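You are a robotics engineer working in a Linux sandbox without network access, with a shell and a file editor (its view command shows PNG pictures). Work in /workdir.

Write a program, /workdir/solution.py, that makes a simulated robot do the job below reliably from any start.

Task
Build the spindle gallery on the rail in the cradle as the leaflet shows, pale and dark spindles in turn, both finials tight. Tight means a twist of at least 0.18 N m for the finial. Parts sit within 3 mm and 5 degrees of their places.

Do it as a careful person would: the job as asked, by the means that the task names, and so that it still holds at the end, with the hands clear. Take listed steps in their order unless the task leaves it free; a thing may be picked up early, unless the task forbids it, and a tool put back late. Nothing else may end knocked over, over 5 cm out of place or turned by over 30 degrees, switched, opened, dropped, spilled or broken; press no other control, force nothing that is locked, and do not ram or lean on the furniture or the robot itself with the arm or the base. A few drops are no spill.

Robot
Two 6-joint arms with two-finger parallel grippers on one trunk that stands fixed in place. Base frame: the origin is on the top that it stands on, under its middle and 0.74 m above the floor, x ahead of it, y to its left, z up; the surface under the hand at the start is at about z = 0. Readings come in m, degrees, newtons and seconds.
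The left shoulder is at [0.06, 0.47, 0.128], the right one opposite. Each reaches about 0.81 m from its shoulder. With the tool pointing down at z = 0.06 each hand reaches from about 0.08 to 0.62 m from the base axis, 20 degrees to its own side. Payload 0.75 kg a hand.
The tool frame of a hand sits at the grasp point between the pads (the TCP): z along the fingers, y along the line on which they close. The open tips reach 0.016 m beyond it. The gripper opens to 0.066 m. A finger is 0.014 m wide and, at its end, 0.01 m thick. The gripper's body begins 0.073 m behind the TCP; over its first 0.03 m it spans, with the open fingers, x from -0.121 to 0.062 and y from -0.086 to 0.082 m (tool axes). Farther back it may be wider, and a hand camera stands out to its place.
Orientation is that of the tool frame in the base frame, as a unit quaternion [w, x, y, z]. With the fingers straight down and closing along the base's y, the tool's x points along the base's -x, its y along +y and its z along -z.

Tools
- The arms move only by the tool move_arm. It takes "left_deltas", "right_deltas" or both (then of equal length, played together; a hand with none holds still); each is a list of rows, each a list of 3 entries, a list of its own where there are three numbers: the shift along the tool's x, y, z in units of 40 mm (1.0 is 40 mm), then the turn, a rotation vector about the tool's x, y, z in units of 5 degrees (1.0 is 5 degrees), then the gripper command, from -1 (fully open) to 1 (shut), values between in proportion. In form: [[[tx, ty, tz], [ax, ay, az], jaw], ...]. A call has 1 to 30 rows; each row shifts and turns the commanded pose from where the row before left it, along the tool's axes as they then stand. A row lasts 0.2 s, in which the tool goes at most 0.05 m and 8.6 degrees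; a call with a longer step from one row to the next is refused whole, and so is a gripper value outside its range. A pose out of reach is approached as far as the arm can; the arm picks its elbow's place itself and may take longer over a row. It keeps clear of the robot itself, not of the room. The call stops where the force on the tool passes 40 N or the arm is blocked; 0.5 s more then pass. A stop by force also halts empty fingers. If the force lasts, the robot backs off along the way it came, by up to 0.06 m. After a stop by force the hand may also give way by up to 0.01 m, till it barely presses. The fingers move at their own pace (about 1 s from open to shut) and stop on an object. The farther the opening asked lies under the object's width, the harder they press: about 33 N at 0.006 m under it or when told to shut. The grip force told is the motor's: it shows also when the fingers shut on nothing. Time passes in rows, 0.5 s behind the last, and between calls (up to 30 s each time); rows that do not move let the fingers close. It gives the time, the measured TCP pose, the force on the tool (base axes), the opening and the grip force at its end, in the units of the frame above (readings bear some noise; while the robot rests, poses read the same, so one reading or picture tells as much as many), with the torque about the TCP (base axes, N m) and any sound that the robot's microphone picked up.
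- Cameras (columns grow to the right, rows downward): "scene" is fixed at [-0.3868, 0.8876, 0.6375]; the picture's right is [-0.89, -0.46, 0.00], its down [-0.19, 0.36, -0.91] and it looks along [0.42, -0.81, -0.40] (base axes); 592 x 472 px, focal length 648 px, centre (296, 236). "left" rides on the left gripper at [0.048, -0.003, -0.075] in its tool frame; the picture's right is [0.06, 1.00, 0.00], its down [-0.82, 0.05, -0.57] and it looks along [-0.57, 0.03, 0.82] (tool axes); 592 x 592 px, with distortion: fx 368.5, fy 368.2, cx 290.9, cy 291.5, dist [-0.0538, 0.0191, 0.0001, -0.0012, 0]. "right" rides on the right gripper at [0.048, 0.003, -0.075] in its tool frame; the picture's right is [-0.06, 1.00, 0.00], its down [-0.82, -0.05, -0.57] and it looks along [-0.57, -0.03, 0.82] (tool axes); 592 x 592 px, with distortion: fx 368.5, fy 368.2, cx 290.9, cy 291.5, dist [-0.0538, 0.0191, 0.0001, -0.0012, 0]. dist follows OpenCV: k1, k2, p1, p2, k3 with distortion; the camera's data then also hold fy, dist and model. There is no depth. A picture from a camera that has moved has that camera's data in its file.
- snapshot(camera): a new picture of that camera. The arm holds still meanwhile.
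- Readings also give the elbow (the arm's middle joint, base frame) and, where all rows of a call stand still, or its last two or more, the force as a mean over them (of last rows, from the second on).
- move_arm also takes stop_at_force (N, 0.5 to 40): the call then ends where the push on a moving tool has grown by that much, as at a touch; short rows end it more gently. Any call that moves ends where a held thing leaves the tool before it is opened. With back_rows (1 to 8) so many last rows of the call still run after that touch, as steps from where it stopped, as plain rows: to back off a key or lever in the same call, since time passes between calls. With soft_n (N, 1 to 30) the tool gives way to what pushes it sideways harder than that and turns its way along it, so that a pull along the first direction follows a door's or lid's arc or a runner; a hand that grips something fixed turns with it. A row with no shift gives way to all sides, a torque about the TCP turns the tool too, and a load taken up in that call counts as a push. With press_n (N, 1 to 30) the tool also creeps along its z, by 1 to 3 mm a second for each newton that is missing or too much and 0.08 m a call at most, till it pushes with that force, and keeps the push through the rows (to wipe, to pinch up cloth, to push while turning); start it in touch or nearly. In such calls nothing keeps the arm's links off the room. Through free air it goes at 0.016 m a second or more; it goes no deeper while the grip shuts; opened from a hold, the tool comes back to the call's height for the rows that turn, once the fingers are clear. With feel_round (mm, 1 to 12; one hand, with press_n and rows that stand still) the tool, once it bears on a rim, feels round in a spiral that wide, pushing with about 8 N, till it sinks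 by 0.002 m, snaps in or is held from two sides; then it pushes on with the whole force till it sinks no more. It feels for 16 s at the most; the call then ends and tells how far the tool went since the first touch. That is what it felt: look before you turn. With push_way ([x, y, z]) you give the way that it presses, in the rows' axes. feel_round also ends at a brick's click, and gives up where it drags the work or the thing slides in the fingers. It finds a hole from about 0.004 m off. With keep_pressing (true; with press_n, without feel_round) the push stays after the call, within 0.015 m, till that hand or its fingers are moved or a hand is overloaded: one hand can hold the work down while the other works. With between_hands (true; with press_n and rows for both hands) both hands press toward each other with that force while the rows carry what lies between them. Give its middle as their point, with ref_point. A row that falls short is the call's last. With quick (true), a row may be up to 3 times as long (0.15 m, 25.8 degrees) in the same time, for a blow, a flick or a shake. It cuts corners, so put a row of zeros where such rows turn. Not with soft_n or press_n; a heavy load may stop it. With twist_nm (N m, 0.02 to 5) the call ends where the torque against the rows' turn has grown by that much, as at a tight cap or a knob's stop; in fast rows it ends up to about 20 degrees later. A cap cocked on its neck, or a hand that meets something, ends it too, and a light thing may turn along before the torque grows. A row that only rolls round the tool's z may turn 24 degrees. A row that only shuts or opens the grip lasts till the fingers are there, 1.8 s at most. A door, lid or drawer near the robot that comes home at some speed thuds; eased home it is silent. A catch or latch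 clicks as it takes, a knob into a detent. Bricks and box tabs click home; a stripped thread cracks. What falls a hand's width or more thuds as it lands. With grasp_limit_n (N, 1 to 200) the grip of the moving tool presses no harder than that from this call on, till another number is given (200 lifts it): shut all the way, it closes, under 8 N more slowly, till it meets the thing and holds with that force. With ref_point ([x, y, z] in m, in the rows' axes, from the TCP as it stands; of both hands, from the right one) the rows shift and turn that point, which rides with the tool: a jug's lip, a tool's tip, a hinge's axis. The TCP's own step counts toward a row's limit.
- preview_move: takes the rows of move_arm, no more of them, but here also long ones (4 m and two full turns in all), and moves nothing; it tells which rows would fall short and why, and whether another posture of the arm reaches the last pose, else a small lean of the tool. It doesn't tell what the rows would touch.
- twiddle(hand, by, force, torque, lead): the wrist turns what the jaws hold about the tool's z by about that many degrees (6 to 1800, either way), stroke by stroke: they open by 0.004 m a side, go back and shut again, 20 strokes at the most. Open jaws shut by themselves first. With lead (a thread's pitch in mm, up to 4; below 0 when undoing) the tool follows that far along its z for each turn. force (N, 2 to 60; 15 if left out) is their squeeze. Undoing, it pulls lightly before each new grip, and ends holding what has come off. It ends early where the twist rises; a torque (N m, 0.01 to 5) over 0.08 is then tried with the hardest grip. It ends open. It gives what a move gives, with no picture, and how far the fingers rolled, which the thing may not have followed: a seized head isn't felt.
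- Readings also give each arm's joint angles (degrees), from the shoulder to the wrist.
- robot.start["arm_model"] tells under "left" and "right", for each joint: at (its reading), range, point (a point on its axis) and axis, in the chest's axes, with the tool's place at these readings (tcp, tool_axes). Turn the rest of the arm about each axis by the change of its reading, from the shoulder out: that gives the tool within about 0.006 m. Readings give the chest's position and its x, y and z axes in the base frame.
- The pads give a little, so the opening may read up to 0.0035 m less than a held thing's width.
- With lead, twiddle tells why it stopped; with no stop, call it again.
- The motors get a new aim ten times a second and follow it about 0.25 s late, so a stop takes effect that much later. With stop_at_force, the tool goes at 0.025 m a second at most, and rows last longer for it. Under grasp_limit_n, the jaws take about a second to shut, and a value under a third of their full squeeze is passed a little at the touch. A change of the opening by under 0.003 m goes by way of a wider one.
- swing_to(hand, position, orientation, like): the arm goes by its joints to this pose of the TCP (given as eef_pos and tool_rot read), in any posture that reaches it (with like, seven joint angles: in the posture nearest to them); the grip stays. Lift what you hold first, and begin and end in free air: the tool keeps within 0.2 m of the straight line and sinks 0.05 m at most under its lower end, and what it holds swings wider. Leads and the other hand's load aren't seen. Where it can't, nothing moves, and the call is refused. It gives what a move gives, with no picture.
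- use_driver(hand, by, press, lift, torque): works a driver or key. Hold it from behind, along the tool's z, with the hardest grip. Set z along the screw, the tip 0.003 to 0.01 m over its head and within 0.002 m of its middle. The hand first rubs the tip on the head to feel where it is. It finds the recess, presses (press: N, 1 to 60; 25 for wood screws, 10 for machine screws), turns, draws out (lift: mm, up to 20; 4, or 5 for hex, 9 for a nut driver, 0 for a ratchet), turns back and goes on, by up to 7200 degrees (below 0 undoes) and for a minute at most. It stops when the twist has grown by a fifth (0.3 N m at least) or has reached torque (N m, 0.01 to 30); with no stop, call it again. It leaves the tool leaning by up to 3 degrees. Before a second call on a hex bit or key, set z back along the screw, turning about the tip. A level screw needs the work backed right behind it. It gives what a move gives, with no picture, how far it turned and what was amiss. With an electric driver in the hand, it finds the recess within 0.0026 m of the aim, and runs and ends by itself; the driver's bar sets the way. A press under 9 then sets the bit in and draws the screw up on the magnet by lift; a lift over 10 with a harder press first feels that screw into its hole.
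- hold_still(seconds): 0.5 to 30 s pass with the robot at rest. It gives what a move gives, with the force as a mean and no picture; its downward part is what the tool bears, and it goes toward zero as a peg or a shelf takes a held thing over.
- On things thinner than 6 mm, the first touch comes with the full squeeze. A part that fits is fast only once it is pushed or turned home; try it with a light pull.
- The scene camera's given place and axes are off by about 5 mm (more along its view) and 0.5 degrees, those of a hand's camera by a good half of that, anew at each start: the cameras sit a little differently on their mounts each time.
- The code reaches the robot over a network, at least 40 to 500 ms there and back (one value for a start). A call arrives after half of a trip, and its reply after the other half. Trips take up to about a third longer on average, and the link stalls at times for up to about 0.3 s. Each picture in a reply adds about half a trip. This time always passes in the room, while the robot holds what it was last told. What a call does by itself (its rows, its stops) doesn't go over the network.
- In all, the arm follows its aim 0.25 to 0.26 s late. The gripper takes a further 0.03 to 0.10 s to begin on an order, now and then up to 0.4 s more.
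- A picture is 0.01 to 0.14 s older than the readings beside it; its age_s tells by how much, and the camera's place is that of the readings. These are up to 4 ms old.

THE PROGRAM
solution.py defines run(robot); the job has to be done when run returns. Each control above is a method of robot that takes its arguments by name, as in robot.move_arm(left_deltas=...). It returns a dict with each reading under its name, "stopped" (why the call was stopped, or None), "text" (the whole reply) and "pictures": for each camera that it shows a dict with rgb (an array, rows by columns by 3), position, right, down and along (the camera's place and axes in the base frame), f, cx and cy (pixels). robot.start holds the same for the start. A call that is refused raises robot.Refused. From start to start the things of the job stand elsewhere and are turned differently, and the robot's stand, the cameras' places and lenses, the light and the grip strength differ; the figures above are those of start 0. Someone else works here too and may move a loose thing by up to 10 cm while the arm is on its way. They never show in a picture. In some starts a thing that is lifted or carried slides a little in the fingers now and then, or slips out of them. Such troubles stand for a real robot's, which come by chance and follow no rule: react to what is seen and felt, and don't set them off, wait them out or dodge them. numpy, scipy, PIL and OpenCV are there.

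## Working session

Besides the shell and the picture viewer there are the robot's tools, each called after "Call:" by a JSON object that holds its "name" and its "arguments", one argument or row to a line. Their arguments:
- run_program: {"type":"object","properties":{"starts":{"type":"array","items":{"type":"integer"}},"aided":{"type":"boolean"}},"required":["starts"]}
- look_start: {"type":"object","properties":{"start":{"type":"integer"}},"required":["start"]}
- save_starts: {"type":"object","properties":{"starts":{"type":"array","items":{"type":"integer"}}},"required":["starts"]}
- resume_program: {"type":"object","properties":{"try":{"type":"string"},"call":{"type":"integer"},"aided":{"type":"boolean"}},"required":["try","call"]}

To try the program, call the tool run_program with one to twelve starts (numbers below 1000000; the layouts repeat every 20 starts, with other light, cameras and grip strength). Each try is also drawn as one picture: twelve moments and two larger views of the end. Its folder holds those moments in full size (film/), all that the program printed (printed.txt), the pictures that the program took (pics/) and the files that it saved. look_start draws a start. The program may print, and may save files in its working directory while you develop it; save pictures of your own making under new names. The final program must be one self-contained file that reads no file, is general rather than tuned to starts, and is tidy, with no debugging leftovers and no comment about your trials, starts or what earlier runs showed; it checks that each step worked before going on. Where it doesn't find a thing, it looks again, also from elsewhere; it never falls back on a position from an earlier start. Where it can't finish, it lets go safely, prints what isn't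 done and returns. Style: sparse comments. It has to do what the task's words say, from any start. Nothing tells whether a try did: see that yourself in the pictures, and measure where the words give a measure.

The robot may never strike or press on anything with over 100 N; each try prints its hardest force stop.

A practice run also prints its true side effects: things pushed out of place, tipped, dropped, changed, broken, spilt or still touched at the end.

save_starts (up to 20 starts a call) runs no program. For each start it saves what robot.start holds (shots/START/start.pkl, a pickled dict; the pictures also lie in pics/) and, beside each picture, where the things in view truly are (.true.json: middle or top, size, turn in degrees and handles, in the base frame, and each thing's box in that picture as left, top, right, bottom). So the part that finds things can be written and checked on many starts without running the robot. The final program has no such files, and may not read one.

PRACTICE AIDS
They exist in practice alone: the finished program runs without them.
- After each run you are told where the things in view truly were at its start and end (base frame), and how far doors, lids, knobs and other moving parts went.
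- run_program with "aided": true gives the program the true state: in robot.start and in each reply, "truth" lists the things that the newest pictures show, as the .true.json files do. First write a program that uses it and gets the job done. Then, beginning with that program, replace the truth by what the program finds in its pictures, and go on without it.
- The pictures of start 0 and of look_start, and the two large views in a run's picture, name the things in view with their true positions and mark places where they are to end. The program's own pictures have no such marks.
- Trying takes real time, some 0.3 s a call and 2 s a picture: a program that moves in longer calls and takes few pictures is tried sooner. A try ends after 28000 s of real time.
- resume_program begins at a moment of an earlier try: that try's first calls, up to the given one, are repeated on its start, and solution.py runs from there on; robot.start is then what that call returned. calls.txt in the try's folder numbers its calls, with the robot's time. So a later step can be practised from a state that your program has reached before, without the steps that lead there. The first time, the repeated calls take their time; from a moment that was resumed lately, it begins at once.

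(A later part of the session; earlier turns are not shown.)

Call:
{"name": "run_program", "arguments": {
  "starts": [22,24,26,27,29,30,31,32,34,35,37,39]
}}

```text
start 22: the program ran to its end; ended at 36 s after 32 calls; force stops 0; side effects: none; picture: runs/007_start22/film.png
truly, at the start (base frame, m): top rail middle [0.458, -0.119, 0.008], turned -85.0 degrees; pale spindle middle [0.266, 0.274, 0.047], turned -122.0 degrees; dark spindle middle [0.228, 0.213, 0.047], turned -122.0 degrees; pale spindle middle [0.247, 0.244, 0.047], turned -122.0 degrees; dark spindle middle [0.209, 0.183, 0.047], turned -122.0 degrees; pale spindle middle [0.275, 0.183, 0.047], turned -122.0 degrees; dark spindle middle [0.314, 0.244, 0.047], turned -122.0 degrees; pale spindle middle [0.295, 0.214, 0.047], turned -122.0 degrees; corner post middle [0.406, -0.37, 0.054], turned -117.0 degrees; corner post middle [0.374, -0.432, 0.054], turned -117.0 degrees; finial middle [0.221, -0.45, 0.018], turned 32.0 degrees; finial middle [0.168, -0.274, 0.018], turned 161.0 degrees; bottom rail middle [0.34, -0.088, 0.018], turned -90.0 degrees; post rack middle [0.39, -0.401, 0.01], turned -117.0 degrees; spindle rack middle [0.261, 0.214, 0.01], turned -122.0 degrees; leaflet middle [0.603, -0.117, 0.133], turned -91.0 degrees
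truly, at the end (base frame, m): top rail middle [0.458, -0.119, 0.008], turned -85.0 degrees; pale spindle middle [0.266, 0.274, 0.047], turned -122.0 degrees; dark spindle middle [0.228, 0.213, 0.047], turned -122.0 degrees; pale spindle middle [0.247, 0.244, 0.047], turned -122.0 degrees; dark spindle middle [0.209, 0.183, 0.047], turned -122.0 degrees; pale spindle middle [0.275, 0.183, 0.047], turned -122.0 degrees; dark spindle middle [0.314, 0.244, 0.047], turned -122.0 degrees; pale spindle middle [0.295, 0.214, 0.047], turned -122.0 degrees; corner post middle [0.406, -0.37, 0.054], turned -117.0 degrees; corner post middle [0.374, -0.432, 0.054], turned -117.0 degrees; finial middle [0.221, -0.45, 0.018], turned 32.0 degrees; finial middle [0.168, -0.274, 0.018], turned 161.0 degrees; spindle rack middle [0.261, 0.214, 0.01], turned -122.0 degrees; post rack middle [0.39, -0.401, 0.01], turned -117.0 degrees; bottom rail middle [0.34, -0.088, 0.018], turned -90.0 degrees; leaflet middle [0.603, -0.117, 0.133], turned -91.0 degrees

start 24: the program ran to its end; ended at 103 s after 84 calls; force stops 0; side effects: none; picture: runs/007_start24/film.png
truly, at the start (base frame, m): top rail middle [0.389, -0.061, 0.008], turned -92.0 degrees; pale spindle middle [0.204, 0.305, 0.047], turned -51.0 degrees; dark spindle middle [0.249, 0.249, 0.047], turned -51.0 degrees; pale spindle middle [0.226, 0.277, 0.047], turned -51.0 degrees; dark spindle middle [0.271, 0.221, 0.047], turned -51.0 degrees; pale spindle middle [0.292, 0.284, 0.047], turned -51.0 degrees; dark spindle middle [0.247, 0.34, 0.047], turned -51.0 degrees; pale spindle middle [0.27, 0.312, 0.047], turned -51.0 degrees; corner post middle [0.2, -0.299, 0.054], turned -59.0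 degrees; corner post middle [0.236, -0.359, 0.054], turned -59.0 degrees; finial middle [0.181, -0.166, 0.018], turned 109.0 degrees; finial middle [0.428, -0.401, 0.018], turned -25.0 degrees; bottom rail middle [0.29, -0.038, 0.018], turned -90.0 degrees; spindle rack middle [0.259, 0.28, 0.01], turned -51.0 degrees; leaflet middle [0.539, -0.035, 0.133], turned -94.0 degrees; post rack middle [0.218, -0.329, 0.01], turned -59.0 degrees
truly, at the end (base frame, m): top rail middle [0.389, -0.061, 0.008], turned -92.0 degrees; pale spindle middle [0.204, 0.305, 0.047], turned -51.0 degrees; dark spindle middle [0.249, 0.249, 0.047], turned -51.0 degrees; pale spindle middle [0.226, 0.277, 0.047], turned -51.0 degrees; dark spindle middle [0.271, 0.221, 0.047], turned -51.0 degrees; pale spindle middle [0.292, 0.284, 0.047], turned -51.0 degrees; dark spindle middle [0.247, 0.34, 0.047], turned -51.0 degrees; pale spindle middle [0.27, 0.312, 0.047], turned -51.0 degrees; corner post middle [0.2, -0.299, 0.054], turned -59.0 degrees; corner post middle [0.236, -0.359, 0.054], turned -59.0 degrees; finial middle [0.181, -0.166, 0.018], turned 109.0 degrees; finial middle [0.428, -0.401, 0.018], turned -25.0 degrees; spindle rack middle [0.259, 0.28, 0.01], turned -51.0 degrees; post rack middle [0.218, -0.329, 0.01], turned -59.0 degrees; bottom rail middle [0.29, -0.038, 0.018], turned -90.0 degrees; leaflet middle [0.539, -0.035, 0.133], turned -94.0 degrees

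start 26: the program ran to its end; ended at 94 s after 84 calls; force stops 0; side effects: none; picture: runs/007_start26/film.png
truly, at the start (base frame, m): top rail middle [0.292, -0.083, 0.008], turned -106.0 degrees; pale spindle middle [0.06, 0.341, 0.047], turned -98.0 degrees; dark spindle middle [0.05, 0.269, 0.047], turned -98.0 degrees; pale spindle middle [0.055, 0.305, 0.047], turned -98.0 degrees; dark spindle middle [0.045, 0.234, 0.047], turned -98.0 degrees; pale spindle middle [0.105, 0.262, 0.047], turned -98.0 degrees; dark spindle middle [0.115, 0.333, 0.047], turned -98.0 degrees; pale spindle middle [0.11, 0.297, 0.047], turned -98.0 degrees; corner post middle [0.181, -0.276, 0.054], turned -85.0 degrees; corner post middle [0.186, -0.346, 0.054], turned -85.0 degrees; finial middle [0.019, -0.287, 0.018], turned 35.0 degrees; leaflet middle [0.462, -0.062, 0.133], turned -89.0 degrees; bottom rail middle [0.19, -0.038, 0.018], turned -90.0 degrees; spindle rack middle [0.08, 0.283, 0.01], turned -98.0 degrees; post rack middle [0.184, -0.311, 0.01], turned -85.0 degrees
truly, at the end (base frame, m): top rail middle [0.292, -0.083, 0.008], turned -106.0 degrees; pale spindle middle [0.06, 0.341, 0.047], turned -98.0 degrees; dark spindle middle [0.05, 0.269, 0.047], turned -98.0 degrees; pale spindle middle [0.055, 0.305, 0.047], turned -98.0 degrees; dark spindle middle [0.045, 0.234, 0.047], turned -98.0 degrees; pale spindle middle [0.105, 0.262, 0.047], turned -98.0 degrees; dark spindle middle [0.115, 0.333, 0.047], turned -98.0 degrees; pale spindle middle [0.11, 0.297, 0.047], turned -98.0 degrees; corner post middle [0.181, -0.276, 0.054], turned -85.0 degrees; corner post middle [0.186, -0.346, 0.054], turned -85.0 degrees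; finial middle [0.019, -0.287, 0.018], turned 35.0 degrees; finial middle [0.284, -0.466, 0.018], turned 27.0 degrees; post rack middle [0.184, -0.311, 0.01], turned -85.0 degrees; spindle rack middle [0.08, 0.283, 0.01], turned -98.0 degrees; leaflet middle [0.462, -0.062, 0.133], turned -89.0 degrees; bottom rail middle [0.19, -0.038, 0.018], turned -90.0 degrees

start 27: the program ran to its end; ended at 40 s after 32 calls; force stops 0; side effects: none; picture: runs/007_start27/film.png
truly, at the start (base frame, m): top rail middle [0.38, 0.059, 0.008], turned -93.0 degrees; pale spindle middle [0.239, 0.402, 0.047], turned -89.0 degrees; dark spindle middle [0.24, 0.33, 0.047], turned -89.0 degrees; pale spindle middle [0.239, 0.366, 0.047], turned -89.0 degrees; dark spindle middle [0.24, 0.294, 0.047], turned -89.0 degrees; dark spindle middle [0.295, 0.403, 0.047], turned -89.0 degrees; pale spindle middle [0.295, 0.367, 0.047], turned -89.0 degrees; corner post middle [0.252, -0.218, 0.054], turned -124.0 degrees; corner post middle [0.213, -0.276, 0.054], turned -124.0 degrees; finial middle [0.274, -0.39, 0.018], turned -53.0 degrees; bottom rail middle [0.29, 0.012, 0.018], turned -90.0 degrees; leaflet middle [0.538, -0.065, 0.133], turned -85.0 degrees; spindle rack middle [0.267, 0.348, 0.01], turned -89.0 degrees; post rack middle [0.232, -0.247, 0.01], turned -124.0 degrees
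truly, at the end (base frame, m): top rail middle [0.38, 0.059, 0.008], turned -93.0 degrees; pale spindle middle [0.239, 0.402, 0.047], turned -89.0 degrees; dark spindle middle [0.24, 0.33, 0.047], turned -89.0 degrees; pale spindle middle [0.239, 0.366, 0.047], turned -89.0 degrees; dark spindle middle [0.24, 0.294, 0.047], turned -89.0 degrees; pale spindle middle [0.296, 0.331, 0.047], turned -89.0 degrees; dark spindle middle [0.295, 0.403, 0.047], turned -89.0 degrees; pale spindle middle [0.295, 0.367, 0.047], turned -89.0 degrees; corner post middle [0.252, -0.218, 0.054], turned -124.0 degrees; corner post middle [0.213, -0.276, 0.054], turned -124.0 degrees; finial middle [0.274, -0.39, 0.018], turned -53.0 degrees; spindle rack middle [0.267, 0.348, 0.01], turned -89.0 degrees; post rack middle [0.232, -0.247, 0.01], turned -124.0 degrees; bottom rail middle [0.29, 0.012, 0.018], turned -90.0 degrees; leaflet middle [0.538, -0.065, 0.133], turned -85.0 degrees

start 29: the program ran to its end; ended at 38 s after 32 calls; force stops 0; side effects: none; picture: runs/007_start29/film.png
truly, at the start (base frame, m): top rail middle [0.123, 0.194, 0.008], turned 68.0 degrees; pale spindle middle [0.323, 0.327, 0.047], turned -93.0 degrees; dark spindle middle [0.319, 0.255, 0.047], turned -93.0 degrees; pale spindle middle [0.321, 0.291, 0.047], turned -93.0 degrees; dark spindle middle [0.317, 0.219, 0.047], turned -93.0 degrees; pale spindle middle [0.375, 0.252, 0.047], turned -93.0 degrees; dark spindle middle [0.379, 0.324, 0.047], turned -93.0 degrees; pale spindle middle [0.377, 0.288, 0.047], turned -93.0 degrees; corner post middle [0.393, -0.205, 0.054], turned -87.0 degrees; corner post middle [0.397, -0.275, 0.054], turned -87.0 degrees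; finial middle [0.191, -0.207, 0.018], turned 64.0 degrees; finial middle [0.192, -0.083, 0.018], turned 42.0 degrees; bottom rail middle [0.29, 0.012, 0.018], turned -90.0 degrees; spindle rack middle [0.348, 0.272, 0.01], turned -93.0 degrees; leaflet middle [0.529, 0.064, 0.133], turned -86.0 degrees; post rack middle [0.395, -0.24, 0.01], turned -87.0 degrees
truly, at the end (base frame, m): top rail middle [0.123, 0.194, 0.008], turned 68.0 degrees; pale spindle middle [0.323, 0.327, 0.047], turned -93.0 degrees; dark spindle middle [0.319, 0.255, 0.047], turned -93.0 degrees; pale spindle middle [0.321, 0.291, 0.047], turned -93.0 degrees; dark spindle middle [0.317, 0.219, 0.047], turned -93.0 degrees; pale spindle middle [0.375, 0.252, 0.047], turned -93.0 degrees; dark spindle middle [0.379, 0.324, 0.047], turned -93.0 degrees; pale spindle middle [0.377, 0.288, 0.047], turned -93.0 degrees; corner post middle [0.393, -0.205, 0.054], turned -87.0 degrees; corner post middle [0.397, -0.275, 0.054], turned -87.0 degrees; finial middle [0.191, -0.207, 0.018], turned 64.0 degrees; finial middle [0.192, -0.083, 0.018], turned 42.0 degrees; spindle rack middle [0.348, 0.272, 0.01], turned -93.0 degrees; post rack middle [0.395, -0.24, 0.01], turned -87.0 degrees; bottom rail middle [0.29, 0.012, 0.018], turned -90.0 degrees; leaflet middle [0.529, 0.064, 0.133], turned -86.0 degrees

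start 30: the program ran to its end; ended at 93 s after 84 calls; force stops 0; side effects: none; picture: runs/007_start30/film.png
truly, at the start (base frame, m): top rail middle [0.444, 0.064, 0.008], turned 91.0 degrees; pale spindle middle [0.323, 0.252, 0.047], turned -85.0 degrees; dark spindle middle [0.329, 0.181, 0.047], turned -85.0 degrees; pale spindle middle [0.326, 0.217, 0.047], turned -85.0 degrees; dark spindle middle [0.332, 0.145, 0.047], turned -85.0 degrees; pale spindle middle [0.385, 0.186, 0.047], turned -85.0 degrees; dark spindle middle [0.378, 0.257, 0.047], turned -85.0 degrees; pale spindle middle [0.382, 0.222, 0.047], turned -85.0 degrees; corner post middle [0.341, -0.375, 0.054], turned -106.0 degrees; corner post middle [0.321, -0.442, 0.054], turned -106.0 degrees; finial middle [0.242, -0.081, 0.018], turned -104.0 degrees; finial middle [0.174, -0.188, 0.018], turned 144.0 degrees; spindle rack middle [0.355, 0.201, 0.01], turned -85.0 degrees; bottom rail middle [0.34, -0.088, 0.018], turned -90.0 degrees; leaflet middle [0.589, -0.114, 0.133], turned -90.0 degrees; post rack middle [0.331, -0.409, 0.01], turned -106.0 degrees
truly, at the end (base frame, m): top rail middle [0.444, 0.064, 0.008], turned 91.0 degrees; pale spindle middle [0.323, 0.252, 0.047], turned -85.0 degrees; dark spindle middle [0.329, 0.181, 0.047], turned -85.0 degrees; pale spindle middle [0.326, 0.217, 0.047], turned -85.0 degrees; dark spindle middle [0.332, 0.145, 0.047], turned -85.0 degrees; pale spindle middle [0.385, 0.186, 0.047], turned -85.0 degrees; dark spindle middle [0.378, 0.257, 0.047], turned -85.0 degrees; pale spindle middle [0.382, 0.222, 0.047], turned -85.0 degrees; corner post middle [0.341, -0.375, 0.054], turned -106.0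 degrees; corner post middle [0.321, -0.442, 0.054], turned -106.0 degrees; finial middle [0.242, -0.081, 0.018], turned -104.0 degrees; finial middle [0.174, -0.188, 0.018], turned 144.0 degrees; post rack middle [0.331, -0.409, 0.01], turned -106.0 degrees; spindle rack middle [0.355, 0.201, 0.01], turned -85.0 degrees; bottom rail middle [0.34, -0.088, 0.018], turned -90.0 degrees; leaflet middle [0.589, -0.114, 0.133], turned -90.0 degrees

start 31: the program ran to its end; ended at 37 s after 32 calls; force stops 0; side effects: none; picture: runs/007_start31/film.png
truly, at the start (base frame, m): top rail middle [0.298, -0.012, 0.008], turned -95.0 degrees; pale spindle middle [0.048, 0.228, 0.047], turned -94.0 degrees; dark spindle middle [0.043, 0.156, 0.047], turned -94.0 degrees; pale spindle middle [0.045, 0.192, 0.047], turned -94.0 degrees; dark spindle middle [0.04, 0.12, 0.047], turned -94.0 degrees; pale spindle middle [0.099, 0.153, 0.047], turned -94.0 degrees; dark spindle middle [0.103, 0.225, 0.047], turned -94.0 degrees; pale spindle middle [0.101, 0.189, 0.047], turned -94.0 degrees; corner post middle [0.212, -0.324, 0.054], turned -119.0 degrees; corner post middle [0.178, -0.385, 0.054], turned -119.0 degrees; finial middle [0.329, -0.338, 0.018], turned -167.0 degrees; finial middle [0.002, -0.321, 0.018], turned -34.0 degrees; leaflet middle [0.442, -0.054, 0.133], turned -92.0 degrees; post rack middle [0.195, -0.354, 0.01], turned -119.0 degrees; bottom rail middle [0.19, -0.088, 0.018], turned -90.0 degrees; spindle rack middle [0.072, 0.172, 0.01], turned -94.0 degrees
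truly, at the end (base frame, m): top rail middle [0.298, -0.012, 0.008], turned -95.0 degrees; pale spindle middle [0.048, 0.228, 0.047], turned -94.0 degrees; dark spindle middle [0.043, 0.156, 0.047], turned -94.0 degrees; pale spindle middle [0.045, 0.192, 0.047], turned -94.0 degrees; dark spindle middle [0.04, 0.12, 0.047], turned -94.0 degrees; pale spindle middle [0.099, 0.153, 0.047], turned -94.0 degrees; dark spindle middle [0.103, 0.225, 0.047], turned -94.0 degrees; pale spindle middle [0.101, 0.189, 0.047], turned -94.0 degrees; corner post middle [0.212, -0.324, 0.054], turned -119.0 degrees; corner post middle [0.178, -0.385, 0.054], turned -119.0 degrees; finial middle [0.329, -0.338, 0.018], turned -167.0 degrees; finial middle [0.002, -0.321, 0.018], turned -34.0 degrees; post rack middle [0.195, -0.354, 0.01], turned -119.0 degrees; spindle rack middle [0.072, 0.172, 0.01], turned -94.0 degrees; bottom rail middle [0.19, -0.088, 0.018], turned -90.0 degrees; leaflet middle [0.442, -0.054, 0.133], turned -92.0 degrees

start 32: the program ran to its end; ended at 98 s after 84 calls; force stops 0; side effects: none; picture: runs/007_start32/film.png
truly, at the start (base frame, m): top rail middle [0.143, -0.133, 0.008], turned -96.0 degrees; pale spindle middle [0.129, 0.277, 0.047], turned -61.0 degrees; dark spindle middle [0.164, 0.214, 0.047], turned -61.0 degrees; pale spindle middle [0.146, 0.245, 0.047], turned -61.0 degrees; dark spindle middle [0.181, 0.182, 0.047], turned -61.0 degrees; pale spindle middle [0.213, 0.241, 0.047], turned -61.0 degrees; dark spindle middle [0.178, 0.304, 0.047], turned -61.0 degrees; pale spindle middle [0.195, 0.272, 0.047], turned -61.0 degrees; corner post middle [0.211, -0.357, 0.054], turned -97.0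 degrees; corner post middle [0.202, -0.427, 0.054], turned -97.0 degrees; finial middle [0.329, -0.442, 0.018], turned -61.0 degrees; finial middle [0.466, -0.286, 0.018], turned 124.0 degrees; leaflet middle [0.437, -0.03, 0.133], turned -84.0 degrees; bottom rail middle [0.24, -0.088, 0.018], turned -90.0 degrees; spindle rack middle [0.18, 0.243, 0.01], turned -61.0 degrees; post rack middle [0.206, -0.392, 0.01], turned -97.0 degrees
truly, at the end (base frame, m): top rail middle [0.143, -0.133, 0.008], turned -96.0 degrees; pale spindle middle [0.129, 0.277, 0.047], turned -61.0 degrees; dark spindle middle [0.164, 0.214, 0.047], turned -61.0 degrees; pale spindle middle [0.146, 0.245, 0.047], turned -61.0 degrees; dark spindle middle [0.181, 0.182, 0.047], turned -61.0 degrees; pale spindle middle [0.213, 0.241, 0.047], turned -61.0 degrees; dark spindle middle [0.178, 0.304, 0.047], turned -61.0 degrees; pale spindle middle [0.195, 0.272, 0.047], turned -61.0 degrees; corner post middle [0.211, -0.357, 0.054], turned -97.0 degrees; corner post middle [0.202, -0.427, 0.054], turned -97.0 degrees; finial middle [0.329, -0.442, 0.018], turned -61.0 degrees; finial middle [0.466, -0.286, 0.018], turned 124.0 degrees; spindle rack middle [0.18, 0.243, 0.01], turned -61.0 degrees; post rack middle [0.206, -0.392, 0.01], turned -97.0 degrees; bottom rail middle [0.24, -0.088, 0.018], turned -90.0 degrees; leaflet middle [0.437, -0.03, 0.133], turned -84.0 degrees

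start 34: the program ran to its end; ended at 36 s after 32 calls; force stops 0; side effects: none; picture: runs/007_start34/film.png
truly, at the start (base frame, m): top rail middle [0.212, 0.305, 0.008], turned 85.0 degrees; pale spindle middle [0.055, 0.21, 0.047], turned -98.0 degrees; dark spindle middle [0.046, 0.139, 0.047], turned -98.0 degrees; pale spindle middle [0.05, 0.175, 0.047], turned -98.0 degrees; dark spindle middle [0.041, 0.103, 0.047], turned -98.0 degrees; pale spindle middle [0.101, 0.131, 0.047], turned -98.0 degrees; dark spindle middle [0.111, 0.203, 0.047], turned -98.0 degrees; pale spindle middle [0.106, 0.167, 0.047], turned -98.0 degrees; corner post middle [0.173, -0.298, 0.054], turned -93.0 degrees; corner post middle [0.17, -0.368, 0.054], turned -93.0 degrees; finial middle [0.031, -0.331, 0.018], turned 98.0 degrees; finial middle [0.367, -0.249, 0.018], turned -62.0 degrees; leaflet middle [0.456, 0.006, 0.133], turned -92.0 degrees; bottom rail middle [0.19, -0.038, 0.018], turned -90.0 degrees; spindle rack middle [0.076, 0.153, 0.01], turned -98.0 degrees; post rack middle [0.171, -0.333, 0.01], turned -93.0 degrees
truly, at the end (base frame, m): top rail middle [0.212, 0.305, 0.008], turned 85.0 degrees; pale spindle middle [0.055, 0.21, 0.047], turned -98.0 degrees; dark spindle middle [0.046, 0.139, 0.047], turned -98.0 degrees; pale spindle middle [0.05, 0.175, 0.047], turned -98.0 degrees; dark spindle middle [0.041, 0.103, 0.047], turned -98.0 degrees; pale spindle middle [0.101, 0.131, 0.047], turned -98.0 degrees; dark spindle middle [0.111, 0.203, 0.047], turned -98.0 degrees; pale spindle middle [0.106, 0.167, 0.047], turned -98.0 degrees; corner post middle [0.173, -0.298, 0.054], turned -93.0 degrees; corner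 post middle [0.17, -0.368, 0.054], turned -93.0 degrees; finial middle [0.031, -0.331, 0.018], turned 98.0 degrees; finial middle [0.367, -0.249, 0.018], turned -62.0 degrees; post rack middle [0.171, -0.333, 0.01], turned -93.0 degrees; spindle rack middle [0.076, 0.153, 0.01], turned -98.0 degrees; bottom rail middle [0.19, -0.038, 0.018], turned -90.0 degrees; leaflet middle [0.456, 0.006, 0.133], turned -92.0 degrees

start 35: the program ran to its end; ended at 102 s after 84 calls; force stops 0; side effects: none; picture: runs/007_start35/film.png
truly, at the start (base frame, m): top rail middle [0.129, -0.033, 0.008], turned -85.0 degrees; pale spindle middle [0.063, 0.29, 0.047], turned -56.0 degrees; dark spindle middle [0.103, 0.23, 0.047], turned -56.0 degrees; pale spindle middle [0.083, 0.26, 0.047], turned -56.0 degrees; dark spindle middle [0.123, 0.2, 0.047], turned -56.0 degrees; pale spindle middle [0.149, 0.261, 0.047], turned -56.0 degrees; dark spindle middle [0.109, 0.321, 0.047], turned -56.0 degrees; pale spindle middle [0.129, 0.291, 0.047], turned -56.0 degrees; corner post middle [0.19, -0.282, 0.054], turned -79.0 degrees; corner post middle [0.204, -0.351, 0.054], turned -79.0 degrees; finial middle [0.362, -0.04, 0.018], turned 172.0 degrees; finial middle [0.004, -0.304, 0.018], turned 172.0 degrees; bottom rail middle [0.24, -0.038, 0.018], turned -90.0 degrees; leaflet middle [0.506, 0.074, 0.133], turned -91.0 degrees; spindle rack middle [0.116, 0.261, 0.01], turned -56.0 degrees; post rack middle [0.197, -0.317, 0.01], turned -79.0 degrees
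truly, at the end (base frame, m): top rail middle [0.129, -0.033, 0.008], turned -85.0 degrees; pale spindle middle [0.063, 0.29, 0.047], turned -56.0 degrees; dark spindle middle [0.103, 0.23, 0.047], turned -56.0 degrees; pale spindle middle [0.083, 0.26, 0.047], turned -56.0 degrees; dark spindle middle [0.123, 0.2, 0.047], turned -56.0 degrees; pale spindle middle [0.149, 0.261, 0.047], turned -56.0 degrees; dark spindle middle [0.109, 0.321, 0.047], turned -56.0 degrees; pale spindle middle [0.129, 0.291, 0.047], turned -56.0 degrees; corner post middle [0.19, -0.282, 0.054], turned -79.0 degrees; corner post middle [0.204, -0.351, 0.054], turned -79.0 degrees; finial middle [0.362, -0.04, 0.018], turned 172.0 degrees; finial middle [0.004, -0.304, 0.018], turned 172.0 degrees; post rack middle [0.197, -0.317, 0.01], turned -79.0 degrees; spindle rack middle [0.116, 0.261, 0.01], turned -56.0 degrees; bottom rail middle [0.24, -0.038, 0.018], turned -90.0 degrees; leaflet middle [0.506, 0.074, 0.133], turned -91.0 degrees

start 37: the program ran to its end; ended at 135 s after 84 calls; force stops 0; side effects: none; picture: runs/007_start37/film.png
truly, at the start (base frame, m): top rail middle [0.4, 0.009, 0.008], turned -85.0 degrees; pale spindle middle [0.331, 0.389, 0.047], turned -89.0 degrees; dark spindle middle [0.333, 0.317, 0.047], turned -89.0 degrees; pale spindle middle [0.332, 0.353, 0.047], turned -89.0 degrees; dark spindle middle [0.333, 0.281, 0.047], turned -89.0 degrees; pale spindle middle [0.389, 0.318, 0.047], turned -89.0 degrees; dark spindle middle [0.387, 0.39, 0.047], turned -89.0 degrees; pale spindle middle [0.388, 0.354, 0.047], turned -89.0 degrees; corner post middle [0.39, -0.207, 0.054], turned -94.0 degrees; corner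 post middle [0.385, -0.277, 0.054], turned -94.0 degrees; finial middle [0.136, -0.261, 0.018], turned -79.0 degrees; bottom rail middle [0.29, 0.012, 0.018], turned -90.0 degrees; leaflet middle [0.549, -0.065, 0.133], turned -87.0 degrees; post rack middle [0.388, -0.242, 0.01], turned -94.0 degrees; spindle rack middle [0.36, 0.335, 0.01], turned -89.0 degrees
truly, at the end (base frame, m): top rail middle [0.4, 0.009, 0.008], turned -85.0 degrees; pale spindle middle [0.331, 0.389, 0.047], turned -89.0 degrees; dark spindle middle [0.333, 0.317, 0.047], turned -89.0 degrees; pale spindle middle [0.332, 0.353, 0.047], turned -89.0 degrees; dark spindle middle [0.333, 0.281, 0.047], turned -89.0 degrees; pale spindle middle [0.389, 0.318, 0.047], turned -89.0 degrees; dark spindle middle [0.387, 0.39, 0.047], turned -89.0 degrees; pale spindle middle [0.388, 0.354, 0.047], turned -89.0 degrees; corner post middle [0.39, -0.207, 0.054], turned -94.0 degrees; corner post middle [0.385, -0.277, 0.054], turned -94.0 degrees; finial middle [0.136, -0.261, 0.018], turned -79.0 degrees; spindle rack middle [0.36, 0.335, 0.01], turned -89.0 degrees; post rack middle [0.388, -0.242, 0.01], turned -94.0 degrees; bottom rail middle [0.29, 0.012, 0.018], turned -90.0 degrees; leaflet middle [0.549, -0.065, 0.133], turned -87.0 degrees

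start 39: the program ran to its end; ended at 97 s after 84 calls; force stops 0; side effects: none; picture: runs/007_start39/film.png
truly, at the start (base frame, m): top rail middle [0.426, 0.015, 0.008], turned -94.0 degrees; pale spindle middle [0.401, 0.374, 0.047], turned -94.0 degrees; dark spindle middle [0.396, 0.302, 0.047], turned -94.0 degrees; pale spindle middle [0.398, 0.338, 0.047], turned -94.0 degrees; dark spindle middle [0.393, 0.266, 0.047], turned -94.0 degrees; pale spindle middle [0.452, 0.298, 0.047], turned -94.0 degrees; dark spindle middle [0.457, 0.37, 0.047], turned -94.0 degrees; pale spindle middle [0.454, 0.334, 0.047], turned -94.0 degrees; corner post middle [0.331, -0.281, 0.054], turned -95.0 degrees; corner post middle [0.325, -0.351, 0.054], turned -95.0 degrees; finial middle [0.215, -0.114, 0.018], turned 122.0 degrees; finial middle [0.272, -0.145, 0.018], turned 3.0 degrees; spindle rack middle [0.425, 0.318, 0.01], turned -94.0 degrees; bottom rail middle [0.34, 0.012, 0.018], turned -90.0 degrees; leaflet middle [0.587, 0.0, 0.133], turned -86.0 degrees; post rack middle [0.328, -0.316, 0.01], turned -95.0 degrees
truly, at the end (base frame, m): top rail middle [0.426, 0.015, 0.008], turned -94.0 degrees; pale spindle middle [0.401, 0.374, 0.047], turned -94.0 degrees; dark spindle middle [0.396, 0.302, 0.047], turned -94.0 degrees; pale spindle middle [0.398, 0.338, 0.047], turned -94.0 degrees; dark spindle middle [0.393, 0.266, 0.047], turned -94.0 degrees; pale spindle middle [0.452, 0.298, 0.047], turned -94.0 degrees; dark spindle middle [0.457, 0.37, 0.047], turned -94.0 degrees; pale spindle middle [0.454, 0.334, 0.047], turned -94.0 degrees; corner post middle [0.331, -0.281, 0.054], turned -95.0 degrees; corner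 post middle [0.325, -0.351, 0.054], turned -95.0 degrees; finial middle [0.215, -0.114, 0.018], turned 122.0 degrees; finial middle [0.272, -0.145, 0.018], turned 3.0 degrees; post rack middle [0.328, -0.316, 0.01], turned -95.0 degrees; spindle rack middle [0.425, 0.318, 0.01], turned -94.0 degrees; bottom rail middle [0.34, 0.012, 0.018], turned -90.0 degrees
```

```bash
cd /workdir; ls runs | tail -12; ls runs/007_start22/pics | head -50 | tr '\n' ' '
```

```text
007_start22
007_start24
007_start26
007_start27
007_start29
007_start30
007_start31
007_start32
007_start34
007_start35
007_start37
007_start39
000_left.json 000_left.png 000_right.json 000_right.png 000_scene.json 000_scene.png 007_left.json 007_left.png 009_left.json 009_left.png 011_left.json 011_left.png 014_left.json 014_left.png 016_left.json 016_left.png 019_left.json 019_left.png 021_left.json 021_left.png 023_right.json 023_right.png 026_right.json 026_right.png 028_right.json 028_right.png 030_right.json 030_right.png 033_right.json 033_right.png 035_right.json 035_right.png 038_right.json 038_right.png 
```

```bash
cd /workdir; ls; ls dev runs pics | head -120; cat dev/kin.py; cat dev/lib1.py; cat dev/ld.py; cat dev/mont.py
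```

```text
dev
lay.py
pics
runs
shots
solution.py
start0
dev:
ba.pkl
ba.py
ba2.py
e1.py
e2.py
e3.py
e4.py
e5.py
kin.py
ld.py
lib0.py
lib1.py
mont.py
t.py
v0.py
v1.py

pics:
m.png
m2.png
scenes0.png
scenes12.png
scenes18.png
scenes6.png

runs:
002_start1
003_start0
004_start0
005_start0
006_start1
006_start2
006_start3
007_start22
007_start24
007_start26
007_start27
007_start29
007_start30
007_start31
007_start32
007_start34
007_start35
007_start37
007_start39
import numpy as np, pickle, time
from scipy.spatial.transform import Rotation as Rot
DOWN=np.array([[-1.,0,0],[0,1,0],[0,0,-1]])
def Rz(d): return Rot.from_euler('z',d,degrees=True).as_matrix()
def Ry(d): return Rot.from_euler('y',d,degrees=True).as_matrix()
def Rx(d): return Rot.from_euler('x',d,degrees=True).as_matrix()
def qm(q): return Rot.from_quat([q[1],q[2],q[3],q[0]]).as_matrix()
def mq(R):
    q=Rot.from_matrix(R).as_quat(); return [float(q[3]),float(q[0]),float(q[1]),float(q[2])]
A,B,C=0.3059,0.3,0.1998
SH={'left':np.array([0.06,0.47,0.1282]),'right':np.array([0.06,-0.47,0.1282])}
T0=np.array([[0,0,1.],[0,1,0],[-1,0,0]])
def fk(side,q):
    R=Rz(q[0]);U=R@Ry(q[1]);e=SH[side]+A*U[:,2]
    F=U@Ry(q[2]-90);w=e+B*F[:,0]
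    H=F@Rx(q[3])@Ry(q[4])@Rx(q[5])
    return w+C*H[:,0],H@T0
def ik(side,p,R):
    w=p-C*R[:,2]-SH[side];d=np.linalg.norm(w)
    if d>A+B-1e-4: return None
    q0=np.degrees(np.arctan2(w[1],w[0]))
    q1=np.degrees(np.arctan2(np.hypot(w[0],w[1]),w[2])-np.arccos((A*A+d*d-B*B)/(2*A*d)))
    q2=180-np.degrees(np.arccos((A*A+B*B-d*d)/(2*A*B)))
    M=(Rz(q0)@Ry(q1+q2-90)).T@R@T0.T
    q4=np.degrees(np.arccos(np.clip(M[0,0],-1,1)))
    return np.array([q0,q1,q2,np.degrees(np.arctan2(M[1,0],-M[2,0])),q4,np.degrees(np.arctan2(M[0,1],M[0,2]))])
LOG=[]
class Arm:
    loud=False
    def __init__(s,robot,side):
        s.r=robot;s.side=side;s.take(robot.start);s.cp,s.cR=s.p.copy(),s.R.copy();s.jaw=-1
    def take(s,o):
        s.o=o;s.p=np.array(o[s.side+'_eef_pos']);s.R=qm(o[s.side+'_tool_rot']);s.q=ik(s.side,s.p,s.R)
    def rows(s,p0,R0,p,R,jaw,step=0.03,ang=8.,n=None):
        rv=Rot.from_matrix(R0.T@R).as_rotvec()
        if n is None: n=max(1,int(np.ceil(max(np.linalg.norm(p-p0)/step,np.degrees(np.linalg.norm(rv))/ang))))
        out=[];Rc=R0
        for i in range(n):
            out.append([list(map(float,Rc.T@(p-p0)/n/0.04)),list(map(float,np.degrees(rv)/n/5)),jaw])
            Rc=Rc@Rot.from_rotvec(rv/n).as_matrix()
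        return out
    def note(s,o,what):
        s.take(o)
        qc=ik(s.side,s.cp,s.cR)
        LOG.append((what,s.side,dict(o=o,cp=s.cp,cR=s.cR)))
        if s.loud: print(s.side[0],what,np.round(s.cp,3),"err",np.round((s.p-s.cp)*1e3,1),"F",o[s.side+"_ft_force"],"w",o[s.side+"_width"],o[s.side+"_grasp_force"],o["stopped"],o["clock"])
    def go(s,p,R,jaw=None,step=0.03,n=None,**kw):
        if jaw is not None: s.jaw=jaw
        p=np.array(p,float)
        assert ik(s.side,p,R) is not None,p
        rows=s.rows(s.cp,s.cR,p,R,s.jaw,step=step,n=n)
        for i in range(0,len(rows),30):
            o=s.r.move_arm(**{s.side+'_deltas':rows[i:i+30]},**kw)
        s.cp,s.cR=p,R
        s.note(o,'go')
        return o
    def swing(s,p,R):
        o=s.r.swing_to(hand=s.side,position=[float(v) for v in p],orientation=mq(R))
        s.cp,s.cR=np.array(p,float),R
        s.note(o,'swing');return o
    def snap(s,cam=None,tag=''):
        o=s.r.snapshot(camera=cam or s.side)
        LOG.append(('snap',cam or s.side,dict(o=o,tag=tag,last=s.o,cp=s.cp,cR=s.cR)))
        return o
def save(): pickle.dump(LOG,open('log.pkl','wb'))
import pickle,sys,numpy as np
sys.path.insert(0,'/workdir/dev')
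from mont import mont
def snaps(run):
    L=pickle.load(open(f'/workdir/runs/{run}/log.pkl','rb'))
    return [(side,d) for w,side,d in L if w=='snap']
import sys
from PIL import Image
def mont(files,out,cols=3,rot=False,scale=1):
    ims=[Image.open(f).convert('RGB') if isinstance(f,str) else Image.fromarray(f) for f in files]
    if rot: ims=[i.rotate(180) for i in ims]
    if scale!=1: ims=[i.resize((int(i.width*scale),int(i.height*scale)),Image.LANCZOS) for i in ims]
    w=max(i.width for i in ims);h=max(i.height for i in ims)
    cols=min(cols,len(ims))
    W=Image.new('RGB',(w*cols,h*((len(ims)+cols-1)//cols)))
    for k,i in enumerate(ims): W.paste(i,(w*(k%cols),h*(k//cols)))
    W.save(out)
if __name__=='__main__':
    mont(sys.argv[3:],sys.argv[1],int(sys.argv[2]),True)
```

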